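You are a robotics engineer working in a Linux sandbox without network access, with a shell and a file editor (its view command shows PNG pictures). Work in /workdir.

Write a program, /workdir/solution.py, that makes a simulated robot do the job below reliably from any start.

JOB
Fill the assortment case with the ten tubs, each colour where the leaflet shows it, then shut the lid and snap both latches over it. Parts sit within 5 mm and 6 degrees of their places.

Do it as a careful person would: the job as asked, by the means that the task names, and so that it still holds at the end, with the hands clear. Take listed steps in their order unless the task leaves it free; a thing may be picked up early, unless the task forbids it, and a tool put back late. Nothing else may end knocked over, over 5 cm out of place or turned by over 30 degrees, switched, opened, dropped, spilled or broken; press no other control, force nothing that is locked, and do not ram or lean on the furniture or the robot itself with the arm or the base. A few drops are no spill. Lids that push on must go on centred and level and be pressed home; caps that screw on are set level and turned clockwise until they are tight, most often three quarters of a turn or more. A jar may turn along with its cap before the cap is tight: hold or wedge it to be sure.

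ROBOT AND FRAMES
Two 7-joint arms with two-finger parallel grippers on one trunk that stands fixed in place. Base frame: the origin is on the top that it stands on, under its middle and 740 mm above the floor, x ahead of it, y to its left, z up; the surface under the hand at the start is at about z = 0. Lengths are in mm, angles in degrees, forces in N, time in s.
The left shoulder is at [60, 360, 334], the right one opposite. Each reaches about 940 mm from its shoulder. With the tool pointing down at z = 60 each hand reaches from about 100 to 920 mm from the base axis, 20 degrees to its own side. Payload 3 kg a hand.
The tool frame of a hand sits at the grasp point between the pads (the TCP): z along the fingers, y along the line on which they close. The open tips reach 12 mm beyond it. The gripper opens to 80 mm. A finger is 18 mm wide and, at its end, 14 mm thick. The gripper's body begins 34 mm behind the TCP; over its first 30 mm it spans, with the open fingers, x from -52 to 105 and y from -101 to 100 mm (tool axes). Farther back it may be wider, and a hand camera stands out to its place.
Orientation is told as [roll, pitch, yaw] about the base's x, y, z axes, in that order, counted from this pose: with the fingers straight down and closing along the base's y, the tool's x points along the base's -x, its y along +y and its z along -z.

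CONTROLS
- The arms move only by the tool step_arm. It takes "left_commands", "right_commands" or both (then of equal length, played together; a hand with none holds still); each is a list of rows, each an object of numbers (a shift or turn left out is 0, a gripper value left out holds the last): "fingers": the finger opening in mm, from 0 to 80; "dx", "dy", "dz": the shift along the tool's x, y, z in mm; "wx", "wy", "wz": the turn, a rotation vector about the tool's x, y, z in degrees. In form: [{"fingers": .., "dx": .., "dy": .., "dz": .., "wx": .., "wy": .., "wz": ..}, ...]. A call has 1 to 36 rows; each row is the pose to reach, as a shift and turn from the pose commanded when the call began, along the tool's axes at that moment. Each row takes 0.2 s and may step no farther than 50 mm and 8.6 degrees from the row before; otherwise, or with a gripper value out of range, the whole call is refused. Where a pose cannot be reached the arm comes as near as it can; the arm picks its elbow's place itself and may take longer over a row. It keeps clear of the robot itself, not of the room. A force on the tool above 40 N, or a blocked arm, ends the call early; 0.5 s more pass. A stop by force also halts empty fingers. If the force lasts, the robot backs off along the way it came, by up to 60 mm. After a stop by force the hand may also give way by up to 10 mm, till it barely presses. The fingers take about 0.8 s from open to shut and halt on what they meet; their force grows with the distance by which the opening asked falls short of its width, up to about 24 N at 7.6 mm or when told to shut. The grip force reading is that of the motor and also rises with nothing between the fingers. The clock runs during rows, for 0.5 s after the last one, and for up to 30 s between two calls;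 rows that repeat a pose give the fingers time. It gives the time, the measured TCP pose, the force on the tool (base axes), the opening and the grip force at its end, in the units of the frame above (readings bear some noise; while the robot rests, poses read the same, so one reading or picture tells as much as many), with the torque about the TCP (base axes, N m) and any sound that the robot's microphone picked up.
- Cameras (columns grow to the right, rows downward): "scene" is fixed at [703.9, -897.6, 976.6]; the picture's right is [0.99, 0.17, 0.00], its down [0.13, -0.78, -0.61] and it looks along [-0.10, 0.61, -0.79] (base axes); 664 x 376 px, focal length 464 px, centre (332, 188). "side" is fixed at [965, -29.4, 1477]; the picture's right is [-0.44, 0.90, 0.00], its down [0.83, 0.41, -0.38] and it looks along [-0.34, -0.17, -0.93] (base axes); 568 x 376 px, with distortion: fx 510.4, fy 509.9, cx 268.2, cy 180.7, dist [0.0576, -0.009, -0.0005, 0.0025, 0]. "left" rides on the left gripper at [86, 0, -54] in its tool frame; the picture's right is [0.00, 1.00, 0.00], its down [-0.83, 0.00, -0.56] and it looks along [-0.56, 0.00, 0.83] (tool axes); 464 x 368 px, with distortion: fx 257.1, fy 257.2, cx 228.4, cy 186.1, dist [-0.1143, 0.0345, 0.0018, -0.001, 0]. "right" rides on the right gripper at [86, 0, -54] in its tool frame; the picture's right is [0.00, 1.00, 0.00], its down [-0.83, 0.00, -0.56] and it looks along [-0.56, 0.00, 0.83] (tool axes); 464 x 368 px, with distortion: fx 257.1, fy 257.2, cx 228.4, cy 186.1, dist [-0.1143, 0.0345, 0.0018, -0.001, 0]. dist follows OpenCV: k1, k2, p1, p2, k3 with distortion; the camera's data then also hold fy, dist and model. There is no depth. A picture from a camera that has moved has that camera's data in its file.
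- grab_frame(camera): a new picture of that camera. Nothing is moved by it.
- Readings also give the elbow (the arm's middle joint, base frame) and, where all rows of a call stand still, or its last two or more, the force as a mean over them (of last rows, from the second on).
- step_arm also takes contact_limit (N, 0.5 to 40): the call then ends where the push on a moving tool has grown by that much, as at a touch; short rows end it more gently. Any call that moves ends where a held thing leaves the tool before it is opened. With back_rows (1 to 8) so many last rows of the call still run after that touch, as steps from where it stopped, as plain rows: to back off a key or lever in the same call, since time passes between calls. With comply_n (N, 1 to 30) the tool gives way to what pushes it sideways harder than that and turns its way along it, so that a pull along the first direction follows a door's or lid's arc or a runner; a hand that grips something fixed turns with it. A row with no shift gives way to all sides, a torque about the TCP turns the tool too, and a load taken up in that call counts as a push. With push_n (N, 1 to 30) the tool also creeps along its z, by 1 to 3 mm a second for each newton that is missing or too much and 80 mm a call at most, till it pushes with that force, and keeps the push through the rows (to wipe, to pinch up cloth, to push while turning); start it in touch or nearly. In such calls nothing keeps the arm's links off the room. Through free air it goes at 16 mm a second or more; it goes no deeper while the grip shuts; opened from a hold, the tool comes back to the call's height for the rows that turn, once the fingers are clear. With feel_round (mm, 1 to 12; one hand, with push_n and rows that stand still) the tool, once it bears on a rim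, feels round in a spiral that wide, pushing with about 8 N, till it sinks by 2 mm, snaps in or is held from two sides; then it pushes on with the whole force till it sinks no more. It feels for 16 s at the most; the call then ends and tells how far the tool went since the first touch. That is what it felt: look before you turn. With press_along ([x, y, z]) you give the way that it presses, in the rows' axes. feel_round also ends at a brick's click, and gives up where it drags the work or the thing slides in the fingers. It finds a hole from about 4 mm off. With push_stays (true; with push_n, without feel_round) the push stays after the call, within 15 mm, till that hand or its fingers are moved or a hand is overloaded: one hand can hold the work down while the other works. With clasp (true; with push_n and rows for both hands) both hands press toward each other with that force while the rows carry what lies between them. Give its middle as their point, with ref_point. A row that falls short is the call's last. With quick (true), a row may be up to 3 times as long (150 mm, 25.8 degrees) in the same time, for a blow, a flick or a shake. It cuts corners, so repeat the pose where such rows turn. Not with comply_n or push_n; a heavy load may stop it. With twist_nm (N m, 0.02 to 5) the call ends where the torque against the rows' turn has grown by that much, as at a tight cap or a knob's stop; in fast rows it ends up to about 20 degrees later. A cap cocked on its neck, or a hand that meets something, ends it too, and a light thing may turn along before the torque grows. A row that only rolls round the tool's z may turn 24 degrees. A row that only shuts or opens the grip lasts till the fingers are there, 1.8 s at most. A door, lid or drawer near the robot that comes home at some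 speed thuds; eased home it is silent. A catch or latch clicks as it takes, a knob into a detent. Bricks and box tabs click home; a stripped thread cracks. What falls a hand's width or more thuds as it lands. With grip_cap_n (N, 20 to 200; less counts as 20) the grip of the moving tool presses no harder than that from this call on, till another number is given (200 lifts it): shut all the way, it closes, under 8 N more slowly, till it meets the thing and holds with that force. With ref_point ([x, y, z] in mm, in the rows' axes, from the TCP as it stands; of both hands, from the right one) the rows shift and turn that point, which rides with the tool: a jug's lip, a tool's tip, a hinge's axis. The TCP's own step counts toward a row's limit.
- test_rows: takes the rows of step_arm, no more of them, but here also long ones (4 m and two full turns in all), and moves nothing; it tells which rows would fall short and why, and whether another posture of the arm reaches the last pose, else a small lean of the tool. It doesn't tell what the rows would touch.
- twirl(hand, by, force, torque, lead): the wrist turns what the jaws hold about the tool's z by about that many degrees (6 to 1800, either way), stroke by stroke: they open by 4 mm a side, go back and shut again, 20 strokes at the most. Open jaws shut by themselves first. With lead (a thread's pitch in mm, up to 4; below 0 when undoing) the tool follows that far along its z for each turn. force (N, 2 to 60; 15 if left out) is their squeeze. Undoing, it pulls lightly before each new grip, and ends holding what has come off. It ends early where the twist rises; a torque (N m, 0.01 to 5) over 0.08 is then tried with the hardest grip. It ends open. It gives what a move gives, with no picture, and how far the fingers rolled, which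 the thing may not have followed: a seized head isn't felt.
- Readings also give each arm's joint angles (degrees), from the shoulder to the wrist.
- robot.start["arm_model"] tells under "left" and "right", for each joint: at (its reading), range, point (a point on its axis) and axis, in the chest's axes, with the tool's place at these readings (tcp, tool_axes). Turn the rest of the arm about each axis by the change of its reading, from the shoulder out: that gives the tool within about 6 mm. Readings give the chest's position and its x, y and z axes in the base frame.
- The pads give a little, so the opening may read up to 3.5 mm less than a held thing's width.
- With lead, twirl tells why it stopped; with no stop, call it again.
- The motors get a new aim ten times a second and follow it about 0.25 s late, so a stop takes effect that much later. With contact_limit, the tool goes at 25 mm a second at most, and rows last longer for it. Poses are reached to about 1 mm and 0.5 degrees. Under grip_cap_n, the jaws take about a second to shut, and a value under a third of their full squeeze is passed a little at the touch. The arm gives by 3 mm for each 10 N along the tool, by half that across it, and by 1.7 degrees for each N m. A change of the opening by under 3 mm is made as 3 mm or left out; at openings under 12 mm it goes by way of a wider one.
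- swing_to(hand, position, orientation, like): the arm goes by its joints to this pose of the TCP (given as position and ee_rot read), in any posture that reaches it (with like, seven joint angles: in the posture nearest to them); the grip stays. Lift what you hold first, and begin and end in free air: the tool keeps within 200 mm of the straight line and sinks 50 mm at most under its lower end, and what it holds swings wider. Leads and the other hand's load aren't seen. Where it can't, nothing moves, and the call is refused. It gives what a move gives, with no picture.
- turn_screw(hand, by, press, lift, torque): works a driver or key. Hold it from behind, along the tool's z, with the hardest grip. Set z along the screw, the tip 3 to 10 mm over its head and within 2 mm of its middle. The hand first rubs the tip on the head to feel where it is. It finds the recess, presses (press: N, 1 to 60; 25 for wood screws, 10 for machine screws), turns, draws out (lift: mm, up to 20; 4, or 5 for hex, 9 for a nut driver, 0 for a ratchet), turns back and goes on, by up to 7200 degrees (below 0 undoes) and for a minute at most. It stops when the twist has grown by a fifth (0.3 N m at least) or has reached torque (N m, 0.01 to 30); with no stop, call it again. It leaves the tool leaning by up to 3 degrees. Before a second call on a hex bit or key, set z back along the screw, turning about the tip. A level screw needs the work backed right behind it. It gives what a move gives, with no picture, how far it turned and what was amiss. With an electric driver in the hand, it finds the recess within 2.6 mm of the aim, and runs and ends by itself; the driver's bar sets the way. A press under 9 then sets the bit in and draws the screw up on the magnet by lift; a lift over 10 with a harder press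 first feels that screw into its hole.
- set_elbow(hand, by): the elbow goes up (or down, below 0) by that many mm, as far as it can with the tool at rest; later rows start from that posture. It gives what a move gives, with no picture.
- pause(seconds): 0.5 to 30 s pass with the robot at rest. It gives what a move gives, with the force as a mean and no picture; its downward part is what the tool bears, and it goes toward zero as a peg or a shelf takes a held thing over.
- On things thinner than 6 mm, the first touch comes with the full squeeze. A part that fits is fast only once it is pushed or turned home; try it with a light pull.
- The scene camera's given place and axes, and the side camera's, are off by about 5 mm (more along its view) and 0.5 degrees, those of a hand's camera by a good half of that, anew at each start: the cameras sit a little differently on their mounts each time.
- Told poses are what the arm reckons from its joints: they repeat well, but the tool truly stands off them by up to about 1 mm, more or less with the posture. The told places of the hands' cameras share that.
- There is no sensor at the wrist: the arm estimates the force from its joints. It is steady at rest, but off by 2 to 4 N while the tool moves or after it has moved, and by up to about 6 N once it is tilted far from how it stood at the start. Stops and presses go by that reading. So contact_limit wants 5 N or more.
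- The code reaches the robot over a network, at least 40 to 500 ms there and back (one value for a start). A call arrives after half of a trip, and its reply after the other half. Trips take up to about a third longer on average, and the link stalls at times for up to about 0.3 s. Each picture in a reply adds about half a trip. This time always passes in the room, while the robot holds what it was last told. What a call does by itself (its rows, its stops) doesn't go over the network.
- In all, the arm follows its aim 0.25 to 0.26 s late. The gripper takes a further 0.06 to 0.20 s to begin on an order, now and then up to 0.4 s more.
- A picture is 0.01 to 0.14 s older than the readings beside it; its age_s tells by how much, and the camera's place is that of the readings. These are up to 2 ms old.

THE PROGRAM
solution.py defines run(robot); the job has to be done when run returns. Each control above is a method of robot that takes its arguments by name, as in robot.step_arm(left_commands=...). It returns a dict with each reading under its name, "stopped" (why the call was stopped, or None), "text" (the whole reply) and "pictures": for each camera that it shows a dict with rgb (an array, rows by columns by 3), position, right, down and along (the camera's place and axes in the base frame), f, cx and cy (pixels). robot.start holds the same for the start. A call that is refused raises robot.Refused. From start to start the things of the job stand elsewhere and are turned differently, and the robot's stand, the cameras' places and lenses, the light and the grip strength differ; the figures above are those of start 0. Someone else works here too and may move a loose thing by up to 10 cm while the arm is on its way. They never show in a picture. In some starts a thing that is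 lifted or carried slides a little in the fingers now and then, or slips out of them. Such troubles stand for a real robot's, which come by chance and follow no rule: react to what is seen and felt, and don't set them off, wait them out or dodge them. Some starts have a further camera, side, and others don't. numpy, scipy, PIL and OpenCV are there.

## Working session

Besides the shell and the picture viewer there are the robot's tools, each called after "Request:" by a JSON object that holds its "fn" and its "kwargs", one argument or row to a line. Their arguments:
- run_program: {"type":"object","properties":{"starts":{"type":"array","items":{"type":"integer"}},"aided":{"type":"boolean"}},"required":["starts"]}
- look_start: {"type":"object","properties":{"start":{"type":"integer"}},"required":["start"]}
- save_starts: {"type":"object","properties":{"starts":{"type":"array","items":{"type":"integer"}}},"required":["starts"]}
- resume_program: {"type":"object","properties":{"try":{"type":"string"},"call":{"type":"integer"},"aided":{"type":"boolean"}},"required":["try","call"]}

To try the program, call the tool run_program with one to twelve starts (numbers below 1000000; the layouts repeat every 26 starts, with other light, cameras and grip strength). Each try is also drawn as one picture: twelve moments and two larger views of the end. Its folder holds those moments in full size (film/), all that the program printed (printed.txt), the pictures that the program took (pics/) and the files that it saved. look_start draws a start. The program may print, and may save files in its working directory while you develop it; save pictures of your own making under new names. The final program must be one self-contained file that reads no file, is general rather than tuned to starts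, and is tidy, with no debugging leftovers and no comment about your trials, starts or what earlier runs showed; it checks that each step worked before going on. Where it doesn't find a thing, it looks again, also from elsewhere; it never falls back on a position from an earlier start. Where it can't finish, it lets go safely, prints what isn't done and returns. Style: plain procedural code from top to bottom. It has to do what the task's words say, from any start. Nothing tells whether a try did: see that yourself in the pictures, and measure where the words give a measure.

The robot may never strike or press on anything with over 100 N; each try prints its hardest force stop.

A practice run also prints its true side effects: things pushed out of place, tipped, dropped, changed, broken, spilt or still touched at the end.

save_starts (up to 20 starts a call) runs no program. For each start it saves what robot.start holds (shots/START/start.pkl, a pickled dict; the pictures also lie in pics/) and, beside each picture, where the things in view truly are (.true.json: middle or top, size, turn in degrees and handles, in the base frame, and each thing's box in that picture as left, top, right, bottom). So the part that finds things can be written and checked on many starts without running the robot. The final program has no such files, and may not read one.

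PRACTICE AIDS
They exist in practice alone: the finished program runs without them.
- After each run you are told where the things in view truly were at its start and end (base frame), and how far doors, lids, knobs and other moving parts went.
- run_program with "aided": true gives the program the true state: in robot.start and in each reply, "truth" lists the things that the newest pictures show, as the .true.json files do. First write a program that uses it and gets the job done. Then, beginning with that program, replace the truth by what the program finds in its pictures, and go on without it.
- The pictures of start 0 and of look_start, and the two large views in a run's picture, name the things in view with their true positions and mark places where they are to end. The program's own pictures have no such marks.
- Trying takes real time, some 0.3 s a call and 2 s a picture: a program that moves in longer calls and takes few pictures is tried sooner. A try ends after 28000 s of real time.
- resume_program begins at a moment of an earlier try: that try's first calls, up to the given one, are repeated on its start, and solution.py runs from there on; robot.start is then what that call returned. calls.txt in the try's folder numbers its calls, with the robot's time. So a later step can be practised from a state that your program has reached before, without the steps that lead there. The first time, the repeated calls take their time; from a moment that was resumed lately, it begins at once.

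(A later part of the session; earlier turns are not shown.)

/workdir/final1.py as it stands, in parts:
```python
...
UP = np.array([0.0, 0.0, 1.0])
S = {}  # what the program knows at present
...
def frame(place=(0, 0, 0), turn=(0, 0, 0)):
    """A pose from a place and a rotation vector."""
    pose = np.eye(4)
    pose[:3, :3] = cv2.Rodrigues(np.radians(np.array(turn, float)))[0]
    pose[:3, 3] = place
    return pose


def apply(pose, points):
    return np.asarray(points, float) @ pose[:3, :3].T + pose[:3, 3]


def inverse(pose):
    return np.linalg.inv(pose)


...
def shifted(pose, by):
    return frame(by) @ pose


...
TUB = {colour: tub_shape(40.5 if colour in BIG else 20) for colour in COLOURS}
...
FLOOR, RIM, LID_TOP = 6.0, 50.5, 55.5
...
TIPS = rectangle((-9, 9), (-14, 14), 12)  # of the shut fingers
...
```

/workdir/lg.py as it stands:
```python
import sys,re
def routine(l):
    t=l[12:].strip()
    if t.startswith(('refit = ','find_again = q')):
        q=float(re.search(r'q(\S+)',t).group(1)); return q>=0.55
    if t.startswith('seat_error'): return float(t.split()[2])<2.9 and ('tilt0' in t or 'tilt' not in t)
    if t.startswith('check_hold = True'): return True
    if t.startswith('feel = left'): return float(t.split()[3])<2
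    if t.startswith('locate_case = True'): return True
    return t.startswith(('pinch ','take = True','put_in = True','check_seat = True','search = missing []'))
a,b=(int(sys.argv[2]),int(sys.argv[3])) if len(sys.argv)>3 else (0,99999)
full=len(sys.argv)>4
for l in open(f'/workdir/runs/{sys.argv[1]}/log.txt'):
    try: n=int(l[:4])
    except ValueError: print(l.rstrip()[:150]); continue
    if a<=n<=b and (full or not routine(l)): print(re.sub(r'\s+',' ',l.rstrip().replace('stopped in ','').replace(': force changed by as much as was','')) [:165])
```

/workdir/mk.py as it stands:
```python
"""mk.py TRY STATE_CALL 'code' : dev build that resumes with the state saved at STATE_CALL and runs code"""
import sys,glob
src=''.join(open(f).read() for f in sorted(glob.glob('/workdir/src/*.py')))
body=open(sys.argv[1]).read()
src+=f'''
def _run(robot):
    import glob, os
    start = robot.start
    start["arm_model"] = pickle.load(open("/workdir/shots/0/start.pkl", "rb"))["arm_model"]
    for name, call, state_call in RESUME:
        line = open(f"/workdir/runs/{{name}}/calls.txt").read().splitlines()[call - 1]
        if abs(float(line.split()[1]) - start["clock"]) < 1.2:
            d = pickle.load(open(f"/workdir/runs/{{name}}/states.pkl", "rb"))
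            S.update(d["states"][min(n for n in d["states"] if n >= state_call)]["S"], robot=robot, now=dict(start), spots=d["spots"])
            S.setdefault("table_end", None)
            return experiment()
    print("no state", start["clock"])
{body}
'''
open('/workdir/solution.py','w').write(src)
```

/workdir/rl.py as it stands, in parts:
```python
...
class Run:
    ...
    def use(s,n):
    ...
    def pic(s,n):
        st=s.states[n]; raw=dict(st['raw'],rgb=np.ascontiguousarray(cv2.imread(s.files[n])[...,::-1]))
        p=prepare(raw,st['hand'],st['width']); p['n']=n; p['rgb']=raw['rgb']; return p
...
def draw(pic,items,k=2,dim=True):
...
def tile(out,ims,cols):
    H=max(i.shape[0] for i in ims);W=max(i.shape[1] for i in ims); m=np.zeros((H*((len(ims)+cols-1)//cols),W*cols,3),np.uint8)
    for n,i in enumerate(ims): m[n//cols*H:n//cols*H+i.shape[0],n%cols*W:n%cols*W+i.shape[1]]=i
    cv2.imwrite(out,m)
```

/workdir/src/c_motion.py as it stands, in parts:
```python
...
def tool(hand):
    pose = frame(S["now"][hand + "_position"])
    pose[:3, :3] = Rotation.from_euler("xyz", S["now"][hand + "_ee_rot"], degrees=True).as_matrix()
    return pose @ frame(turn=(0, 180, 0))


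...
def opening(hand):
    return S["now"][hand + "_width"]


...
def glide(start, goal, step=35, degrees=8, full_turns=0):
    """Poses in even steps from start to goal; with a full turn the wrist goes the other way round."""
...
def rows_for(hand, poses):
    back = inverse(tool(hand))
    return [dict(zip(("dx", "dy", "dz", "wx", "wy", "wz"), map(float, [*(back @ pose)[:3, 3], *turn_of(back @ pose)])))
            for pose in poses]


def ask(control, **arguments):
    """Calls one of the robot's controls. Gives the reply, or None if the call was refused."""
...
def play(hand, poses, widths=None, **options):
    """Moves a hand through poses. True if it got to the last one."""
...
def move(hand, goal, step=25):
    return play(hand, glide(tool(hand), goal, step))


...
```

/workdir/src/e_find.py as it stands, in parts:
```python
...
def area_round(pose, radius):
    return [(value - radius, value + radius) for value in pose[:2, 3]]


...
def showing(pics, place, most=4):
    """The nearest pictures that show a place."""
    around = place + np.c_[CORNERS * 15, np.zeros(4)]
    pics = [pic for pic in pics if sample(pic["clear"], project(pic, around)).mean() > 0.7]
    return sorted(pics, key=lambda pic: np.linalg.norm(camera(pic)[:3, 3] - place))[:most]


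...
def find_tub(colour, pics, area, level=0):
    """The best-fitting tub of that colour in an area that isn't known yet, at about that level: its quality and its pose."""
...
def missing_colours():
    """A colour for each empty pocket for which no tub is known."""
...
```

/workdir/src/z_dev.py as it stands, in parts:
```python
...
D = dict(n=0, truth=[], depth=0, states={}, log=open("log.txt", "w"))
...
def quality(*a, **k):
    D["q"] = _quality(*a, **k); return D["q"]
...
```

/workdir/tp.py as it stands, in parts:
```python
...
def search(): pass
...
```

Request:
{"fn": "resume_program", "kwargs": {
  "try": "050_start225",
  "call": 83
}}

```text
start 225: the program ran to its end; ended at 251 s after 72 calls; force stops 0; side effects: tub orange0 is still touched; picture: runs/051_start225/film.png
truly, at the start (base frame, mm): assortment case middle [498.0, -145.0, 26.0], turned 1.0 degrees; red tub middle [476.0, -338.0, 34.0], turned 85.0 degrees; yellow tub middle [556.0, -510.0, 34.0], turned -119.0 degrees; yellow tub middle [500.0, 191.0, 34.0], turned 30.0 degrees; green tub middle [615.0, -290.0, 28.0], turned 163.0 degrees; white tub middle [431.0, 107.0, 34.0], turned 5.0 degrees; orange tub middle [450.0, -480.0, 34.0], turned 146.0 degrees; blue tub middle [565.0, -618.0, 22.0], turned -63.0 degrees; green tub middle [563.0, 43.0, 34.0], turned 94.0 degrees; blue tub middle [468.0, 37.0, 34.0], turned 94.0 degrees; red tub middle [559.0, 115.0, 34.0], turned 94.0 degrees; case lid middle [497.0, -60.0, 113.0], turned to 108.0 degrees (shut 0.0, open 108.0); right tub board middle [511.0, 112.0, 6.0], turned 94.0 degrees; left tub board middle [518.0, -413.0, 6.0], turned 85.0 degrees; right case latch middle [574.0, -219.0, 35.0],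 turned to 65.0 degrees (shut 0.0, open 65.0); assortment leaflet middle [218.0, 98.0, 133.0], turned 87.0 degrees
truly, at the end (base frame, mm): assortment case middle [498.0, -145.0, 26.0], turned 1.0 degrees; red tub middle [476.0, -338.0, 34.0], turned 85.0 degrees; yellow tub middle [556.0, -510.0, 34.0], turned -119.0 degrees; yellow tub middle [500.0, 191.0, 34.0], turned 30.0 degrees; green tub middle [615.0, -290.0, 28.0], turned 163.0 degrees; white tub middle [431.0, 107.0, 34.0], turned 5.0 degrees; orange tub middle [418.0, -115.0, 28.0], turned -179.0 degrees; blue tub middle [565.0, -618.0, 22.0], turned -63.0 degrees; green tub middle [563.0, 43.0, 34.0], turned 94.0 degrees; blue tub middle [468.0, 37.0, 34.0], turned 94.0 degrees; red tub middle [559.0, 115.0, 34.0], turned 94.0 degrees; left case latch middle [424.0, -220.0, 35.0], turned to 65.0 degrees (shut 0.0, open 65.0); case lid middle [497.0, -60.0, 113.0], turned to 108.0 degrees (shut 0.0, open 108.0); right case latch middle [574.0, -219.0, 35.0], turned to 65.0 degrees (shut 0.0, open 65.0); right tub board middle [511.0, 112.0, 6.0], turned 94.0 degrees; assortment leaflet middle [218.0, 98.0, 133.0], turned 87.0 degrees
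truly, parts that move: case lid turns from 0 (shut) to 108 (open) degrees: 108 at the start, 108 to 108 on the way, 108 at the end; right case latch turns from 0 (shut) to 65 (open) degrees: 65 at the start, 65 to 65 on the way, 65 at the end; left case latch turns from 0 (shut) to 65 (open) degrees: 65 at the start, 65 to 65 on the way, 65 at the end
2 50.7/1 50.8/2 50.9/2 50.8/-1 50.9/2 51.0/0 50.9/1 50.9/0 50.8/1 51.0/2 50.8/0 50.9/1
1.2 50.9/0 51.0/1 50.8/1 50.9/8 50.8/1 50.8/2 51.0/0 50.8/4 50.7/0 50.6/6 51.0/2 50.9/2
0.7 50.8/1 50.9/2 50.8/3 50.7/1 50.5/1 50.7/1 50.9/1 50.9/1 50.7/1 50.7/1 50.9/1 50.7/2
```

```bash
cd /workdir; cat > ex6.py <<'EOF'
RESUME=[("050_start225",83,80)]
def experiment():
    hand=S["hand"]; top=shifted(tool(hand),-UP*(apply(tool(hand),TIPS)[:,2].min()-RIM))
    rng=np.random.default_rng(0)
    for step,high in ((3,20),(2,20),(1,8)):
        out=""
        for k in range(60):
            at=shifted(top,np.r_[rng.uniform(-2,2,2),0])
            move(hand,shifted(at,UP*(high+rng.uniform(0,2))),10)
            poses=glide(tool(hand),shifted(at,-8*UP),step,2); rows=rows_for(hand,poses)
            r=ask("step_arm",**{hand+"_commands":rows+rows[-1:]},contact_limit=7)
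            out+="X" if "passed" in str(r["stopped"]) else "."
            if "passed" in str(r["stopped"]) and not D.get("told"): D["told"]=1; print(r["text"][:400])
        print(step,out)
    move(hand,shifted(top,30*UP))
EOF
python3 mk.py ex6.py
```

```text
(no output)
```

Request:
{"fn": "resume_program", "kwargs": {
  "try": "050_start225",
  "call": 83
}}

```text
start 225: the program ran to its end; ended at 862 s after 361 calls; force stops 0; side effects: none; picture: runs/052_start225/film.png
truly, at the start (base frame, mm): assortment case middle [498.0, -145.0, 26.0], turned 1.0 degrees; red tub middle [476.0, -338.0, 34.0], turned 85.0 degrees; yellow tub middle [556.0, -510.0, 34.0], turned -119.0 degrees; yellow tub middle [500.0, 191.0, 34.0], turned 30.0 degrees; green tub middle [615.0, -290.0, 28.0], turned 163.0 degrees; white tub middle [431.0, 107.0, 34.0], turned 5.0 degrees; orange tub middle [450.0, -480.0, 34.0], turned 146.0 degrees; blue tub middle [565.0, -618.0, 22.0], turned -63.0 degrees; green tub middle [563.0, 43.0, 34.0], turned 94.0 degrees; blue tub middle [468.0, 37.0, 34.0], turned 94.0 degrees; red tub middle [559.0, 115.0, 34.0], turned 94.0 degrees; case lid middle [497.0, -60.0, 113.0], turned to 108.0 degrees (shut 0.0, open 108.0); right tub board middle [511.0, 112.0, 6.0], turned 94.0 degrees; left tub board middle [518.0, -413.0, 6.0], turned 85.0 degrees; right case latch middle [574.0, -219.0, 35.0], turned to 65.0 degrees (shut 0.0, open 65.0); assortment leaflet middle [218.0, 98.0, 133.0], turned 87.0 degrees
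truly, at the end (base frame, mm): assortment case middle [498.0, -145.0, 26.0], turned 1.0 degrees; red tub middle [476.0, -338.0, 34.0], turned 85.0 degrees; yellow tub middle [556.0, -510.0, 34.0], turned -119.0 degrees; yellow tub middle [500.0, 191.0, 34.0], turned 30.0 degrees; green tub middle [615.0, -290.0, 28.0], turned 163.0 degrees; white tub middle [431.0, 107.0, 34.0], turned 5.0 degrees; orange tub middle [418.0, -113.0, 28.0], turned -179.0 degrees; blue tub middle [565.0, -618.0, 22.0], turned -63.0 degrees; green tub middle [563.0, 43.0, 34.0], turned 94.0 degrees; blue tub middle [468.0, 37.0, 34.0], turned 94.0 degrees; red tub middle [559.0, 115.0, 34.0], turned 94.0 degrees; case lid middle [497.0, -60.0, 113.0], turned to 108.0 degrees (shut 0.0, open 108.0); left case latch middle [424.0, -220.0, 35.0], turned to 65.0 degrees (shut 0.0, open 65.0); right case latch middle [574.0, -219.0, 35.0], turned to 65.0 degrees (shut 0.0, open 65.0); right tub board middle [511.0, 112.0, 6.0], turned 94.0 degrees; assortment leaflet middle [218.0, 98.0, 133.0], turned 87.0 degrees
truly, parts that move: case lid turns from 0 (shut) to 108 (open) degrees: 108 at the start, 108 to 108 on the way, 108 at the end; right case latch turns from 0 (shut) to 65 (open) degrees: 65 at the start, 65 to 65 on the way, 65 at the end; left case latch turns from 0 (shut) to 65 (open) degrees: 65 at the start, 65 to 65 on the way, 65 at the end
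3 ............................................................
2 ............................................................
1 ............................................................
```

```bash
cd /workdir; cat > ex6.py <<'EOF'
RESUME=[("050_start225",83,80)]
def experiment():
    hand=S["hand"]; top=shifted(tool(hand),-UP*(apply(tool(hand),TIPS)[:,2].min()-RIM))
    rng=np.random.default_rng(0)
    for step,high,lift,wide in ((2,20,120,80),(2,20,120,0),(1,8,120,80)):
        out=""
        for k in range(40):
            at=shifted(top,np.r_[rng.uniform(-2,2,2),0])
            play(hand,glide(tool(hand),shifted(at,UP*lift),15),[0,0]+[wide]*12 and wide)
            play(hand,glide(tool(hand),shifted(at,UP*(high+rng.uniform(0,2))),35),0)
            poses=glide(tool(hand),shifted(at,-8*UP),step,2); rows=rows_for(hand,poses)
            w=opening(hand)
            r=ask("step_arm",**{hand+"_commands":rows+rows[-1:]},contact_limit=7)
            out+="X" if "passed" in str(r["stopped"]) else "."
            if "passed" in str(r["stopped"]) and not D.get("told"): D["told"]=1; print(w,r["text"][:400])
        print(step,out)
    move(hand,shifted(top,30*UP))
EOF
python3 mk.py ex6.py
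```

```text
(no output)
```

Request:
{"fn": "resume_program", "kwargs": {
  "try": "050_start225",
  "call": 83
}}

```text
start 225: the program ran to its end; ended at 985 s after 361 calls; force stops 1, the hardest at 66 N; side effects: none; picture: runs/053_start225/film.png
truly, at the start (base frame, mm): assortment case middle [498.0, -145.0, 26.0], turned 1.0 degrees; red tub middle [476.0, -338.0, 34.0], turned 85.0 degrees; yellow tub middle [556.0, -510.0, 34.0], turned -119.0 degrees; yellow tub middle [500.0, 191.0, 34.0], turned 30.0 degrees; green tub middle [615.0, -290.0, 28.0], turned 163.0 degrees; white tub middle [431.0, 107.0, 34.0], turned 5.0 degrees; orange tub middle [450.0, -480.0, 34.0], turned 146.0 degrees; blue tub middle [565.0, -618.0, 22.0], turned -63.0 degrees; green tub middle [563.0, 43.0, 34.0], turned 94.0 degrees; blue tub middle [468.0, 37.0, 34.0], turned 94.0 degrees; red tub middle [559.0, 115.0, 34.0], turned 94.0 degrees; case lid middle [497.0, -60.0, 113.0], turned to 108.0 degrees (shut 0.0, open 108.0); right tub board middle [511.0, 112.0, 6.0], turned 94.0 degrees; left tub board middle [518.0, -413.0, 6.0], turned 85.0 degrees; right case latch middle [574.0, -219.0, 35.0], turned to 65.0 degrees (shut 0.0, open 65.0); assortment leaflet middle [218.0, 98.0, 133.0], turned 87.0 degrees
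truly, at the end (base frame, mm): assortment case middle [498.0, -145.0, 26.0], turned 1.0 degrees; red tub middle [476.0, -338.0, 34.0], turned 85.0 degrees; yellow tub middle [556.0, -510.0, 34.0], turned -119.0 degrees; yellow tub middle [500.0, 191.0, 34.0], turned 30.0 degrees; green tub middle [615.0, -290.0, 28.0], turned 163.0 degrees; white tub middle [431.0, 107.0, 34.0], turned 5.0 degrees; orange tub middle [418.0, -114.0, 28.0], turned -179.0 degrees; blue tub middle [565.0, -618.0, 22.0], turned -63.0 degrees; green tub middle [563.0, 43.0, 34.0], turned 94.0 degrees; blue tub middle [468.0, 37.0, 34.0], turned 94.0 degrees; red tub middle [559.0, 115.0, 34.0], turned 94.0 degrees; case lid middle [497.0, -60.0, 113.0], turned to 108.0 degrees (shut 0.0, open 108.0); left case latch middle [424.0, -220.0, 35.0], turned to 65.0 degrees (shut 0.0, open 65.0); right case latch middle [574.0, -219.0, 35.0], turned to 65.0 degrees (shut 0.0, open 65.0); right tub board middle [511.0, 112.0, 6.0], turned 94.0 degrees; assortment leaflet middle [218.0, 98.0, 133.0], turned 87.0 degrees
truly, parts that move: case lid turns from 0 (shut) to 108 (open) degrees: 108 at the start, 108 to 108 on the way, 108 at the end; right case latch turns from 0 (shut) to 65 (open) degrees: 65 at the start, 65 to 65 on the way, 65 at the end; left case latch turns from 0 (shut) to 65 (open) degrees: 65 at the start, 65 to 65 on the way, 65 at the end
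2 ........................................
2 ........................................
0.0 clock: 833.1
left_position: [430.1, 629.4, 350.0]
left_ee_rot: [0.2, 0.0, -0.1]
left_ft_force: [-2.1, -0.4, 0.3]
left_torque: [0.0, -0.32, 0.07]
left_width: 80.0
left_finger_force: 0.0
left_joint angles: [-37.7, -16.3, 1.6, 133.7, 0.3, 62.5, -36.4]
left_elbow: [54.0, 352.0, 659.8]
right_position: [414.3, -113.7, 63.5]
right_ee_rot: [0.0, -12.0, 90.0]
right_ft_force: [-0.1, 0.6, -0.4]
right_torque:
1 ...................X....................
```

```bash
cd /workdir; cat > ex6.py <<'EOF'
RESUME=[("050_start225",83,80)]
def experiment():
    hand=S["hand"]; top=shifted(tool(hand),-UP*(apply(tool(hand),TIPS)[:,2].min()-RIM))
    rng=np.random.default_rng(1)
    for step,high,lift,wide in ((2,20,200,0),(2,20,200,6)):
        out=""
        for k in range(40):
            at=shifted(top,np.r_[rng.uniform(-6,6),rng.uniform(-4,2),0])
            play(hand,glide(tool(hand),shifted(at,UP*lift),25),80)
            ask("pause",seconds=12)
            play(hand,glide(tool(hand),shifted(at,UP*(high+rng.uniform(0,2))),35),wide)
            poses=glide(tool(hand),shifted(at,-8*UP),step,2); rows=rows_for(hand,poses)
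            r=ask("step_arm",**{hand+"_commands":rows+rows[-1:]},contact_limit=7)
            out+="X" if "passed" in str(r["stopped"]) else "."
            if "passed" in str(r["stopped"]): print(r["stopped"][:200],at[:2,3]-top[:2,3])
        print(step,wide,out)
    move(hand,shifted(top,30*UP))
EOF
python3 mk.py ex6.py; for s in 211 212 213 219 225 227; do grep -B4 "passed its" runs/050_start$s/log.txt | grep seat_error | cut -c1-130; done; grep -h -B6 -A6 "False.*51.8" runs/050_*/log.txt | cut -c1-150
```

```text
 113   195s   seat_error = 1.2 white q0.94 top[-1.2  0.3  0.3] true[-1.4  0.5 -0. ] z28 tilt0
 371   657s   seat_error = 2.6 blue q0.80 top[-0.  -1.7  1.9] true[-0.2  1.4 -0. ] z28 tilt0
 344   514s   seat_error = 3.1 blue q0.86 top[ 0.4 -1.1 -0.1] true[ 0.4  0.1 -0. ] z28 tilt0
 111   158s   seat_error = 2.0 white q0.96 top[-0.6  1.6 -1.1] true[-0.9  1.7 -0. ] z28 tilt0
  80   116s   seat_error = 1.9 orange q0.90 top[-0.8  1.7  0.3] true[-1.5  1.3 -0. ] z28 tilt0
 165   249s   seat_error = 1.0 yellow q0.91 top[ 0.   0.5 -0.1] true[-0.1 -0.6 -0. ] z28 tilt0
 190   283s   seat_error = 0.8 yellow q0.81 top[-0.5  0.3  0.4] true[ 0.1 -0.8 -0. ] z28 tilt0
 195   380s   seat_error = 2.1 yellow q0.88 top[ 1.  -0.2 -1.9] true[ 0.2  1.2 -0. ] z28 tilt0
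 335   656s   seat_error = 1.9 red q0.78 top[ 0.2 -0.7 -0.1] true[-0.   1.1 -0. ] z28 tilt0
 102   166s   feel = left 1.0 F[-0.2  1.  -1.7] low31
 104   169s  put_in = True
 108   173s   locate_case = True q0.86 case [ 468.6 -217.6] -175.1 err[ 0.6 -0.2] -0.1
 108   173s   seat_error = 3.9 white q0.96 top[-0.7  1.3  1.8] true[-1.2  3.4  2. ] z30 tilt5
 111   177s     STOP stopped in row 13 (right hand): force changed by as much as
 111   180s    feel = left 8.0 F[-1.9  1.4  3.3]
 111   180s    level_with_rim = False right 51.8
 111   180s    wipe from [ 79.9 -24.2  65.4] to [ 80.9 -31.3  65.4] rows 16
 113   185s    wipe = at [ 80.7 -30.5  63.7] F[-1.   1.5  8.2] tips50.1
 113   185s    level_with_rim = True right 50.1
 114   187s   press_home = True
 118   190s   locate_case = True q0.80 case [ 468.5 -217.5] -175.2 err[ 0.7 -0.3] -0.2
 118   190s   seat_error = 1.9 white q0.89 top[-1.8 -0.6  0.4] true[-2.6 -0.2 -0. ] z28 tilt0
--
 163   282s  put_in = True
 167   286s   locate_case = True q0.84 case [ 451.7 -216.7] -68.0 err[-0.6 -0.6] -0.0
 167   286s   seat_error = 5.6 white q0.99 top[-1.3  5.3  1.4] true[-0.5  7.3  2. ] z30 tilt5
 170   288s     swing right [ 130.1   50.9 -131.5  145.8   46.    68.4  -49.1] -> [ 128.4   52.3 -130.7  145.6   47.6   69.8  -50.1]
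 174   296s     STOP stopped in row 13 (right hand): force changed by as much as
 174   300s    feel = left 8.5 F[-1.6 -1.   2.1]
 174   300s    level_with_rim = False right 51.8
 174   300s    wipe from [ 80.4 -19.4  65.5] to [ 82.6 -27.9  65.5] rows 16
 176   305s    wipe = at [ 82.1 -27.7  63.6] F[-2.2 -1.1  9.4] tips49.9
 176   305s    level_with_rim = True right 49.9
 177   307s   press_home = True
 181   310s   locate_case = True q0.90 case [ 451.8 -216.6] -68.0 err[-0.6 -0.5] -0.0
 181   310s   seat_error = 0.5 white q0.98 top[-0.   0.  -0.3] true[1.  0.1 0. ] z28 tilt0
```

Request:
{"fn": "resume_program", "kwargs": {
  "try": "050_start225",
  "call": 83
}}

```text
start 225: the program ran to its end; ended at 1747 s after 321 calls; force stops 1, the hardest at 40 N; side effects: none; picture: runs/054_start225/film.png
truly, at the start (base frame, mm): assortment case middle [498.0, -145.0, 26.0], turned 1.0 degrees; red tub middle [476.0, -338.0, 34.0], turned 85.0 degrees; yellow tub middle [556.0, -510.0, 34.0], turned -119.0 degrees; yellow tub middle [500.0, 191.0, 34.0], turned 30.0 degrees; green tub middle [615.0, -290.0, 28.0], turned 163.0 degrees; white tub middle [431.0, 107.0, 34.0], turned 5.0 degrees; orange tub middle [450.0, -480.0, 34.0], turned 146.0 degrees; blue tub middle [565.0, -618.0, 22.0], turned -63.0 degrees; green tub middle [563.0, 43.0, 34.0], turned 94.0 degrees; blue tub middle [468.0, 37.0, 34.0], turned 94.0 degrees; red tub middle [559.0, 115.0, 34.0], turned 94.0 degrees; case lid middle [497.0, -60.0, 113.0], turned to 108.0 degrees (shut 0.0, open 108.0); right tub board middle [511.0, 112.0, 6.0], turned 94.0 degrees; left tub board middle [518.0, -413.0, 6.0], turned 85.0 degrees; right case latch middle [574.0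, -219.0, 35.0], turned to 65.0 degrees (shut 0.0, open 65.0); assortment leaflet middle [218.0, 98.0, 133.0], turned 87.0 degrees
truly, at the end (base frame, mm): assortment case middle [498.0, -145.0, 26.0], turned 1.0 degrees; red tub middle [476.0, -338.0, 34.0], turned 85.0 degrees; yellow tub middle [556.0, -510.0, 34.0], turned -119.0 degrees; yellow tub middle [500.0, 191.0, 34.0], turned 30.0 degrees; green tub middle [615.0, -290.0, 28.0], turned 163.0 degrees; white tub middle [431.0, 107.0, 34.0], turned 5.0 degrees; orange tub middle [417.0, -116.0, 28.0], turned -180.0 degrees; blue tub middle [565.0, -618.0, 22.0], turned -63.0 degrees; green tub middle [563.0, 43.0, 34.0], turned 94.0 degrees; blue tub middle [468.0, 37.0, 34.0], turned 94.0 degrees; red tub middle [559.0, 115.0, 34.0], turned 94.0 degrees; case lid middle [497.0, -60.0, 113.0], turned to 108.0 degrees (shut 0.0, open 108.0); left case latch middle [424.0, -220.0, 35.0], turned to 65.0 degrees (shut 0.0, open 65.0); right case latch middle [574.0, -219.0, 35.0], turned to 65.0 degrees (shut 0.0, open 65.0); right tub board middle [511.0, 112.0, 6.0], turned 94.0 degrees; assortment leaflet middle [218.0, 98.0, 133.0], turned 87.0 degrees
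truly, parts that move: case lid turns from 0 (shut) to 108 (open) degrees: 108 at the start, 108 to 108 on the way, 108 at the end; right case latch turns from 0 (shut) to 65 (open) degrees: 65 at the start, 65 to 65 on the way, 65 at the end; left case latch turns from 0 (shut) to 65 (open) degrees: 65 at the start, 65 to 65 on the way, 65 at the end
stopped in row 13 (right hand): the force on the tool passed its limit at 40 N (the readings are from after the stop); the commanded pose is now the measured one [-4.  -1.7]
2 0 .............................X..........
2 6 ........................................
```

```bash
cd /workdir; cat > t8.py <<'EOF'
import glob,re,numpy as np
rows=[]
for f in sorted(glob.glob('runs/0[2345]*/log.txt')):
    if int(f[5:8])<28: continue
    prev=False
    for l in open(f):
        if 'put_in = True' in l: prev=True
        m=re.search(r'seat_error = (\S+) (\w+) q(\S+) top\[(.*?)\] true\[(.*?)\] z(\d+) tilt(\d+)',l)
        if m and prev:
            prev=False
            rows.append((f[5:17],float(m[1]),m[2],float(m[3]),np.array(m[4].split(),float),np.array(m[5].split(),float),int(m[6]),int(m[7])))
ok=[r for r in rows if r[6]==28 and r[7]<=1]; bad=[r for r in rows if r not in ok] if 0 else [r for r in rows if not(r[6]==28 and r[7]<=1)]
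print(len(ok),len(bad))
for big in (0,1):
    e=np.array([r[1] for r in ok if (r[2] in('white','orange'))==big]); print(big,len(e),[(t,round((e>t).mean(),2)) for t in (1.6,1.8,2,2.2,2.5,2.9)])
for r in bad: print(r)
EOF
python3 t8.py | cut -c1-170
```

```text
513 4
0 414 [(1.6, np.float64(0.51)), (1.8, np.float64(0.42)), (2, np.float64(0.31)), (2.2, np.float64(0.23)), (2.5, np.float64(0.14)), (2.9, np.float64(0.08))]
1 99 [(1.6, np.float64(0.62)), (1.8, np.float64(0.56)), (2, np.float64(0.43)), (2.2, np.float64(0.33)), (2.5, np.float64(0.22)), (2.9, np.float64(0.13))]
('030_start68/', 3.0, 'white', 0.95, array([-1.4,  1.8,  1.8]), array([-0.9,  3.2,  2. ]), 30, 5)
('048_start100', 1.6, 'yellow', 0.81, array([-0.6,  0.5,  0.8]), array([-1.1,  3. ,  2. ]), 30, 5)
('050_start210', 3.9, 'white', 0.96, array([-0.7,  1.3,  1.8]), array([-1.2,  3.4,  2. ]), 30, 5)
('050_start217', 5.6, 'white', 0.99, array([-1.3,  5.3,  1.4]), array([-0.5,  7.3,  2. ]), 30, 5)
```

```bash
cd /workdir; python3 lg.py 050_start215 0 9999 | grep -vE "STOP row 1[2-5]|feel = left [6-9]|level_with_rim = True|press_home = True|seat_error" | cut -c1-150 | head -90
```

```text
 2 3s sweep (530, 0)
 70 123s survey = True case [ 491.8 -184. ] 175.8 err[-1. 0.2] -0.2 eye [array([-0.2, 1.7, 2.2, 0.1, -0.1, -0.1]), array([ 1.8, -0.6, 2.8, -0.1, 0. , 
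 70 123s move_tub orange [ 579.6 -616.2 21.8] tilt1 err[ 0.6 -0.2 -0.2] tilt0 right cost28 w55 at[ 0. 0. 23.] -> [-82. 28.]
 104 203s move_tub white [461.1 182.6 34. ] tilt1 err[-0.9 2.6 0. ] tilt0 right cost9 w55 at[ 0. 0. 17.] -> [ 82. -28.]
 131 257s move_tub red [567.7 103.3 34.1] tilt2 err[-0.3 3.3 0.1] tilt0 right cost9 w40 at[ 0. 0. 17.] -> [-102.5 -28. ]
 156 312s move_tub yellow [ 468.7 -564.4 29.6] tilt15 err[0.7 0.6 0.6] tilt16 right cost3 w40 at[ 0. 0. 17.] -> [-20.5 -28. ]
 187 374s study yellow [569.7 179.8 38.9] tilt157 err[1.7 7.8 4.9] tilt0
 187 374s search_near [569.7 179.8 38.9]
 199 398s search_near = missing [] yellow [ 517.9 -113.1 82.9] tilt29 err[ 4.9 42.9 54.9] tilt0
 199 398s move_tub yellow [ 517.9 -113.1 82.9] tilt29 err[ 4.9 42.9 54.9] tilt0 left cost16 w40 at[ 0. -10. 17.] -> [-61.5 -28. ]
 206 411s find_again = GONE q0.30
 206 411s take = False w56.0
 206 411s search_near [ 517.9 -113.1 82.9]
 218 434s search_near = missing ['yellow'] green [ 601.7 -324.2 30. ] tilt18 err[0.7 0.8 0. ] tilt19
 218 434s search_near [ 552.7 -295.7 0. ]
 227 451s search_near = missing ['yellow'] green [ 601.7 -324.2 30. ] tilt18 err[0.7 0.8 0. ] tilt19
 227 451s search_near [ 413. -286.1 -0. ]
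 236 468s search_near = missing [] yellow [ 515.4 -165.5 59.8] tilt154 err[ 2.4 -9.5 31.8] tilt0
 236 468s move_tub yellow [ 515.4 -165.5 59.8] tilt154 err[ 2.4 -9.5 31.8] tilt0 right cost75 w40 at[ 0. 0. -17.] -> spot
 244 487s take = False w56.0
 244 487s search_near [ 515.4 -165.5 59.8]
 253 501s search_near = missing ['yellow'] green [ 601.7 -324.2 30. ] tilt18 err[0.7 0.8 0. ] tilt19
 253 501s search_near [ 552.7 -295.7 0. ]
 262 518s search_near = missing ['yellow'] green [ 601.7 -324.2 30. ] tilt18 err[0.7 0.8 0. ] tilt19
 262 518s search_near [ 413. -286.1 -0. ]
 271 535s search_near = missing ['yellow'] green [ 601.7 -324.2 30. ] tilt18 err[0.7 0.8 0. ] tilt19
 271 535s search_near [ 494.4 -121.3 0. ]
 280 552s search_near = missing ['yellow'] green [ 601.7 -324.2 30. ] tilt18 err[0.7 0.8 0. ] tilt19
 280 552s sweep (530, 0)
 305 590s move_tub yellow [568.1 174.6 34.8] tilt0 err[0.1 2.6 0.8] tilt0 left cost9 w40 at[ 0. 0. 17.] -> [-61.5 -28. ]
 313 610s take = False w56.5
 313 610s search_near [568.1 174.6 34.8]
 322 622s search_near = missing [] yellow [498.1 113.2 33.9] tilt0 err[-0.9 1.2 -0.1] tilt0
 322 622s move_tub yellow [498.1 113.2 33.9] tilt0 err[-0.9 1.2 -0.1] tilt0 left cost9 w40 at[ 0. 0. 17.] -> [-61.5 -28. ]
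 347 670s study green [650.8 22.4 19.7] tilt86 err[0.8 2.4 0.7] tilt87
 347 670s search_near [650.8 22.4 19.7]
 356 684s search_near = missing [] green [650.5 21.5 19.7] tilt87 err[0.5 1.5 0.7] tilt87
 356 684s move_tub green [650.5 21.5 19.7] tilt87 err[0.5 1.5 0.7] tilt87 left cost18 w55 at[-15. 0. 0.] -> spot
 364 701s set_down
 369 706s STOP row 19 (left hand): force changed by as much as
 369 712s feel = left 13.4 F[-1.3 -1.4 1. ] low1
 371 716s search_near [670.1 249.2 113.7]
 380 731s search_near = missing [] green [669.7 251.3 23. ] tilt0 err[-0.3 1.3 1. ] tilt0
 380 731s move_tub green [669.7 251.3 23. ] tilt0 err[-0.3 1.3 1. ] tilt0 left cost6 w40 at[ 0. 0. 17.] -> [ 20.5 -28. ]
 410 782s move_tub red [ 479.5 -307.7 27.6] tilt17 err[ 1.5 0.3 -0.4] tilt16 right cost42 w40 at[ 0. -16. 23.] -> [102.5 28. ]
 425 814s find_held = m267 slid[ 1.3 0.3 -5.8] 6deg
 434 831s find_held = m213 slid[-0.5 -0.1 0.4] 0deg
 447 855s move_tub blue [497.8 29.1 34.9] tilt0 err[-0.2 2.1 0.9] tilt0 left cost11 w40 at[ 0. 10. 17.] -> [61.5 28. ]
 483 933s move_tub blue [ 534.4 -444.6 32.9] tilt2 err[ 0.4 -0.6 -1.1] tilt0 right cost16 w40 at[ 0. 0. 17.] -> [-20.5 28. ]
 492 955s swing right [-34.6 25. 43.4 86.4 -26.6 112.8 -10.6] -> [-33.1 24.7 41.4 86.2 -26.2 112.5 -11.1]
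 522 1014s study green [ 601.7 -324.2 30. ] tilt18 err[0.7 0.8 0. ] tilt19
 522 1014s search_near [ 601.7 -324.2 30. ]
 532 1034s search_near = missing [] green [ 600.8 -324.8 30.9] tilt20 err[-0.2 0.2 0.9] tilt19
 532 1034s move_tub green [ 600.8 -324.8 30.9] tilt20 err[-0.2 0.2 0.9] tilt19 right cost30 w40 at[ 0. 0. 17.] -> [20.5 28. ]
 535 1040s swing right [ 16.8 5.1 -22.3 107.7 19.3 77.7 -110.6] -> [ 16.9 5.4 -22.3 107.4 19.5 77.9 -110.8]
 543 1059s find_held = m306 slid[ 1.6 0.4 -7.5] 12deg
 543 1059s put_in = False
 543 1059s set_down
 549 1072s feel = left 35.3 F[ 0.4 0.8 -0.3] low23
 554 1080s STOP row 16 (right hand): force changed by as much as
 554 1085s feel = left 22.8 F[0.2 1. 0.8] low11
 556 1089s search_near [370.1 10.2 124.5]
 568 1113s search_near = missing [] green [373.2 14.1 22.7] tilt2 err[1.2 1.1 0.7] tilt0
 568 1113s move_tub green [373.2 14.1 22.7] tilt2 err[1.2 1.1 0.7] tilt0 left cost10 w40 at[ 0. 0. 17.] -> [20.5 28. ]
 610 1191s all_seated = True
 622 1224s lid_height = 55.1
 623 1226s shut_lid = True
 637 1252s heard click right w60.8 g3.2 F[-1.0, 8.1, 17.5]
 638 1257s pinch_latch = True right
 638 1257s snap_latch = True
 655 1300s heard click left w67.4 g12.2 F[-3.5, 6.3, 14.5]
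 656 1305s pinch_latch = True left
 656 1305s snap_latch = True
```

```bash
cd /workdir; cat t4.py; cat src/d_vision.py | sed -n '95,215p'
```

```text
from rl import *
import re
def test(name,n):
    R=Run(name); ks=[k for k in R.states if k<=n][-3:]; R.use(ks[0]); S['held']=None; pics=[R.pic(k) for k in ks]
    if not any(s['filled'] for s in S['slots']): return
    out=[]
    for c in (set(missing_colours())|set(EXTRA)):
        if all(s['filled'] for s in S['slots'] if s['colour']==c): continue
        m,p=find_tub(c,pics,area_round(S["case"],130),RIM-FLOOR)
        if p is not None and m>0.4:
            T=[t for t in R.truth(ks[-1]) if t['name']==c+' tub']; e=min([np.linalg.norm(p[:3,3]-t['centre']) for t in T],default=999)
            out.append(f"{c} q{m:.2f} z{p[2,3]:.0f} err{e:.0f}")
    print(name,n,sum(s['filled'] for s in S['slots']),out,flush=True)
EXTRA=[]
for a in (('048_start100',661),('048_start100',670),('048_start100',688),('048_start102',406),('048_start102',434)): test(*a)
EXTRA=COLOURS
for name in ('048_start99','048_start101','048_start103','048_start104','046_start93','046_start96'):
    L=open(f'runs/{name}/log.txt').read().splitlines()
    ns=[next(int(x[:4]) for x in L[i:] if 'search_near =' in x) for i,l in enumerate(L) if 'DROP' in l]
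    for n in ns: test(name,n)
        elif colour == "yellow":
            like = warm * ramp(strength + 0.6 * np.clip(hue - 0.48, 0, 0.2), 0.79, 0.89) * ramp(hue, 0.27, 0.35)
        elif colour == "green":
            like = ramp(green / np.maximum(red, blue), 1.2, 1.7)
        elif colour == "blue":
            like = ramp(blue / np.maximum(red, green), 1.3, 1.8)
        elif colour == "white":
            brightest = cv2.dilate(cv2.medianBlur(least, 5), np.ones((19, 19)))
            like = ramp(strength, 0.6, 0.4) * ramp(least, 0.25, 0.55) * ramp(least / brightest, 0.4, 0.75)
        elif colour == "wood":
            like = warm * ramp(strength, 0.42, 0.58) * ramp(strength, 0.92, 0.85) * ramp(hue, 0.15, 0.25) * ramp(hue, 0.75, 0.62)
        else:
            like = 1 - likeness(pic, "wood")
        pic["maps"][colour] = like.astype(np.float32)
    return pic["maps"][colour]


def facing(shape, poses, pic, colour):
    """Which faces show their colour to the camera. White shows only on faces that look up into the light."""
    eyes = np.einsum("nji,nj->ni", poses[:, :3, :3], camera(pic)[:3, 3] - poses[:, :3, 3])
    shown = eyes @ shape["normals"].T > shape["levels"]
    if colour == "white":
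        shown &= poses[:, 2, :3] @ shape["normals"].T > 0.6
    return np.c_[shown, np.zeros(len(poses))]


def contrast(shape, poses, pic, colour, image, width):
    """For many poses: how far the colour lies just inside the outline and not outside, and how much outline shows."""
    first, second, left, right = shape["edges"].T
    shown = facing(shape, poses, pic, colour)
    corners = project(pic, shape["corners"] @ poses[:, :3, :3].transpose(0, 2, 1) + poses[:, None, :3, 3])
    along = corners[:, second] - corners[:, first]
    length = np.linalg.norm(along, axis=-1) + 1e-6
    side = shown[:, left] - shown[:, right]
    inward = (along[..., ::-1] * [1, -1] * (width * side / length)[..., None])[:, :, None]
    pixels = corners[:, first, None] + along[:, :, None] * np.linspace(0.12, 0.88, 5)[:, None]
    weight = sample(pic["clear"], pixels) * (length * abs(side))[..., None] / 5
    step = sample(image, pixels + inward) - sample(image, pixels - 1.4 * inward)
    return (step * weight).sum((1, 2)), weight.sum((1, 2)), (length * abs(side)).sum(1)


def sharpness(shape, poses, pic):
    """For many poses: how far the picture has edges, of whatever colours, where the solid's edges would show."""
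    first, second, left, right = shape["edges"].T
    shown, corners = facing(shape, poses, pic, None), shape["corners"]
    points = corners[first, None] + (corners[second] - corners[first])[:, None] * np.linspace(0.1, 0.9, 6)[:, None]
    pixels = project(pic, points.reshape(-1, 3) @ poses[:, :3, :3].transpose(0, 2, 1) + poses[:, None, :3, 3])
    pixels = pixels.reshape(len(poses), *points.shape[:2], 2)
    along = pixels[:, :, -1] - pixels[:, :, 0]
    length = np.linalg.norm(along, axis=-1) + 1e-6
    across = (along[..., ::-1] * [2, -2] / length[..., None])[:, :, None]
    clear, tone = sample(pic["clear"], pixels), np.log(cv2.GaussianBlur(pic["light"], (0, 0), 0.8) + 0.03)
    steps = (sample(tone, pixels + across) - sample(tone, pixels - across)) * clear[..., None]
    step = np.linalg.norm(steps.sum(2), axis=-1) / (clear.sum(2) + 1e-6)
    return (clear.mean(2) * length * np.maximum(shown[:, left], shown[:, right]) * (step / (step + 0.3) - 0.4)).sum(1)


def pixels_per_mm(pic, place):
    return pic["focal"][0] / max(apply(inverse(camera(pic)), place)[2], 50)


def fitness(shape, poses, pic, colour, image, width):
    """For many poses: the length of outline that the picture bears out, less a share of all that should show."""
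    scale = pixels_per_mm(pic, poses[0, :3, 3])
    total, seen, _ = contrast(shape, poses, pic, colour, image, max(width * scale, 1.7))
    return (total - 0.25 * seen) / scale


def quality(shape, pose, pics, colour, share=0.5):
    """The outline's contrast, up to 1, in the best two pictures that show that share of it; nan if none does."""
    found = []
    for pic in pics:
        width = max(2 * pixels_per_mm(pic, pose[:3, 3]), 1.7)
        total, seen, whole = contrast(shape, pose[None], pic, colour, likeness(pic, colour), width)
        if seen[0] > share * whole[0]:
            found.append(total[0] / seen[0])
    return np.mean(sorted(found)[-2:]) if found else np.nan


def climb(shape, poses, pics, colour, images, blurs, shake, keep):
    """Shakes many poses about, keeps what fits the pictures better, and drops the worst from round to round."""
    rng = np.random.default_rng(len(poses))
    for blur, count in zip(blurs, keep):
        soft = [cv2.GaussianBlur(image, (0, 0), 0.5 * blur * pixels_per_mm(pic, poses[0, :3, 3]))
                for pic, image in zip(pics, images)]
        tries = int(np.clip(300 / len(poses), 1, 60))
        for _ in range(1 if tries == 1 else 3):
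            noise = rng.normal(size=(len(poses), tries, 6)) * shake * blur * rng.uniform(0.1, 1, (len(poses), tries, 1))
            noise[:, 0] = 0
            noise, trial = noise.reshape(-1, 6), np.repeat(poses, tries, 0)
            trial[:, :3, :3] = Rotation.from_rotvec(noise[:, 3:], degrees=True).as_matrix() @ trial[:, :3, :3]
            trial[:, :3, 3] += noise[:, :3]
            score = sum(fitness(shape, trial, pic, colour, image, blur) for pic, image in zip(pics, soft))
            best = score.reshape(-1, tries).argmax(1) + np.arange(len(poses)) * tries
            poses, score = trial[best], score[best]
        poses = poses[np.argsort(-score)[:count]]
    return poses


def edge_marks(shape, pose, pic, colour, reach):
    """Points on a solid's outline, how a shift of each moves it outward in the picture, and how far off the edge is.

    Without a colour, all edges that face the camera count, and any sharp change in the picture.
    A black thing's edges are those at which it gets lighter outward.
    """
    shown = facing(shape, pose[None], pic, colour)[0]
    corners = apply(pose, shape["corners"])
    points, ways = [np.zeros((0, 3))], [np.zeros((0, 3))]
    for first, second, left, right in shape["edges"]:
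        if shown[left] != shown[right] or shown[left] and not colour:
            along = corners[second] - corners[first]
            length = np.linalg.norm(along)
            points.append(corners[first] + np.linspace(3, length - 3, int(length / 2.5))[:, None] * along / length)
            ways.append(np.tile(along if shown[left] else -along, (len(points[-1]), 1)))
    points, ways = np.vstack(points), np.vstack(ways)
    pixels = project(pic, points)
    slope = np.stack([project(pic, points + 0.1 * axis) - pixels for axis in np.eye(3)], -1) / 0.1
    outward = np.einsum("nij,nj->ni", slope, ways)[:, ::-1] * [-1, 1]
    outward /= np.linalg.norm(outward, axis=1, keepdims=True) + 1e-9
    steps = np.arange(-reach - 3, reach + 3.1, 0.5)
    lines = pixels[:, None] + outward[:, None] * steps[:, None]
```

```bash
cd /workdir; cat > t9.py <<'EOF'
from rl import *
r=Run('050_start215'); ims=[]
for a,b,place in ((187,199,(569.7,179.8)),(227,236,(413,-286))):
    ns=[n for n in r.states if a<n<=b]; r.use(ns[-1]); pics=[r.pic(n) for n in ns]
    print(ns,missing_colours())
    m,p=find_tub('yellow',pics,area_round(frame((*place,25)),170)); print(' low',m,None if p is None else p[:3,3])
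    m2,p2=find_tub('yellow',pics,area_round(S['case'],130),RIM-FLOOR); v=showing(pics,p2[:3,3]); print(' top',m2,apply(inverse(S['case']),p2[:3,3]),len(v),[round(quality(TUB['yellow'],p2,[x],'yellow'),2) for x in pics])
    ims+=[draw(x,[(TUB['yellow'],p2)]+([(TUB['yellow'],p,(255,0,0))] if p is not None else []),1) for x in pics]
tile('v/o.png',ims,3)
EOF
python3 t9.py
```

```text
[193, 196, 199] ['yellow']
 low 0.6893186915488805 [567.  174.   34.6]
 top 0.8907380584192259 [-22.3 -71.3  82.9] 0 [nan, np.float64(0.89), nan]
[230, 233, 236] ['yellow']
 low 0.1055184484251627 [ 538.3 -473.7   37.9]
 top 0.7939644622546598 [-24.  -17.3  59.7] 1 [np.float64(0.06), np.float64(0.07), np.float64(0.79)]
```

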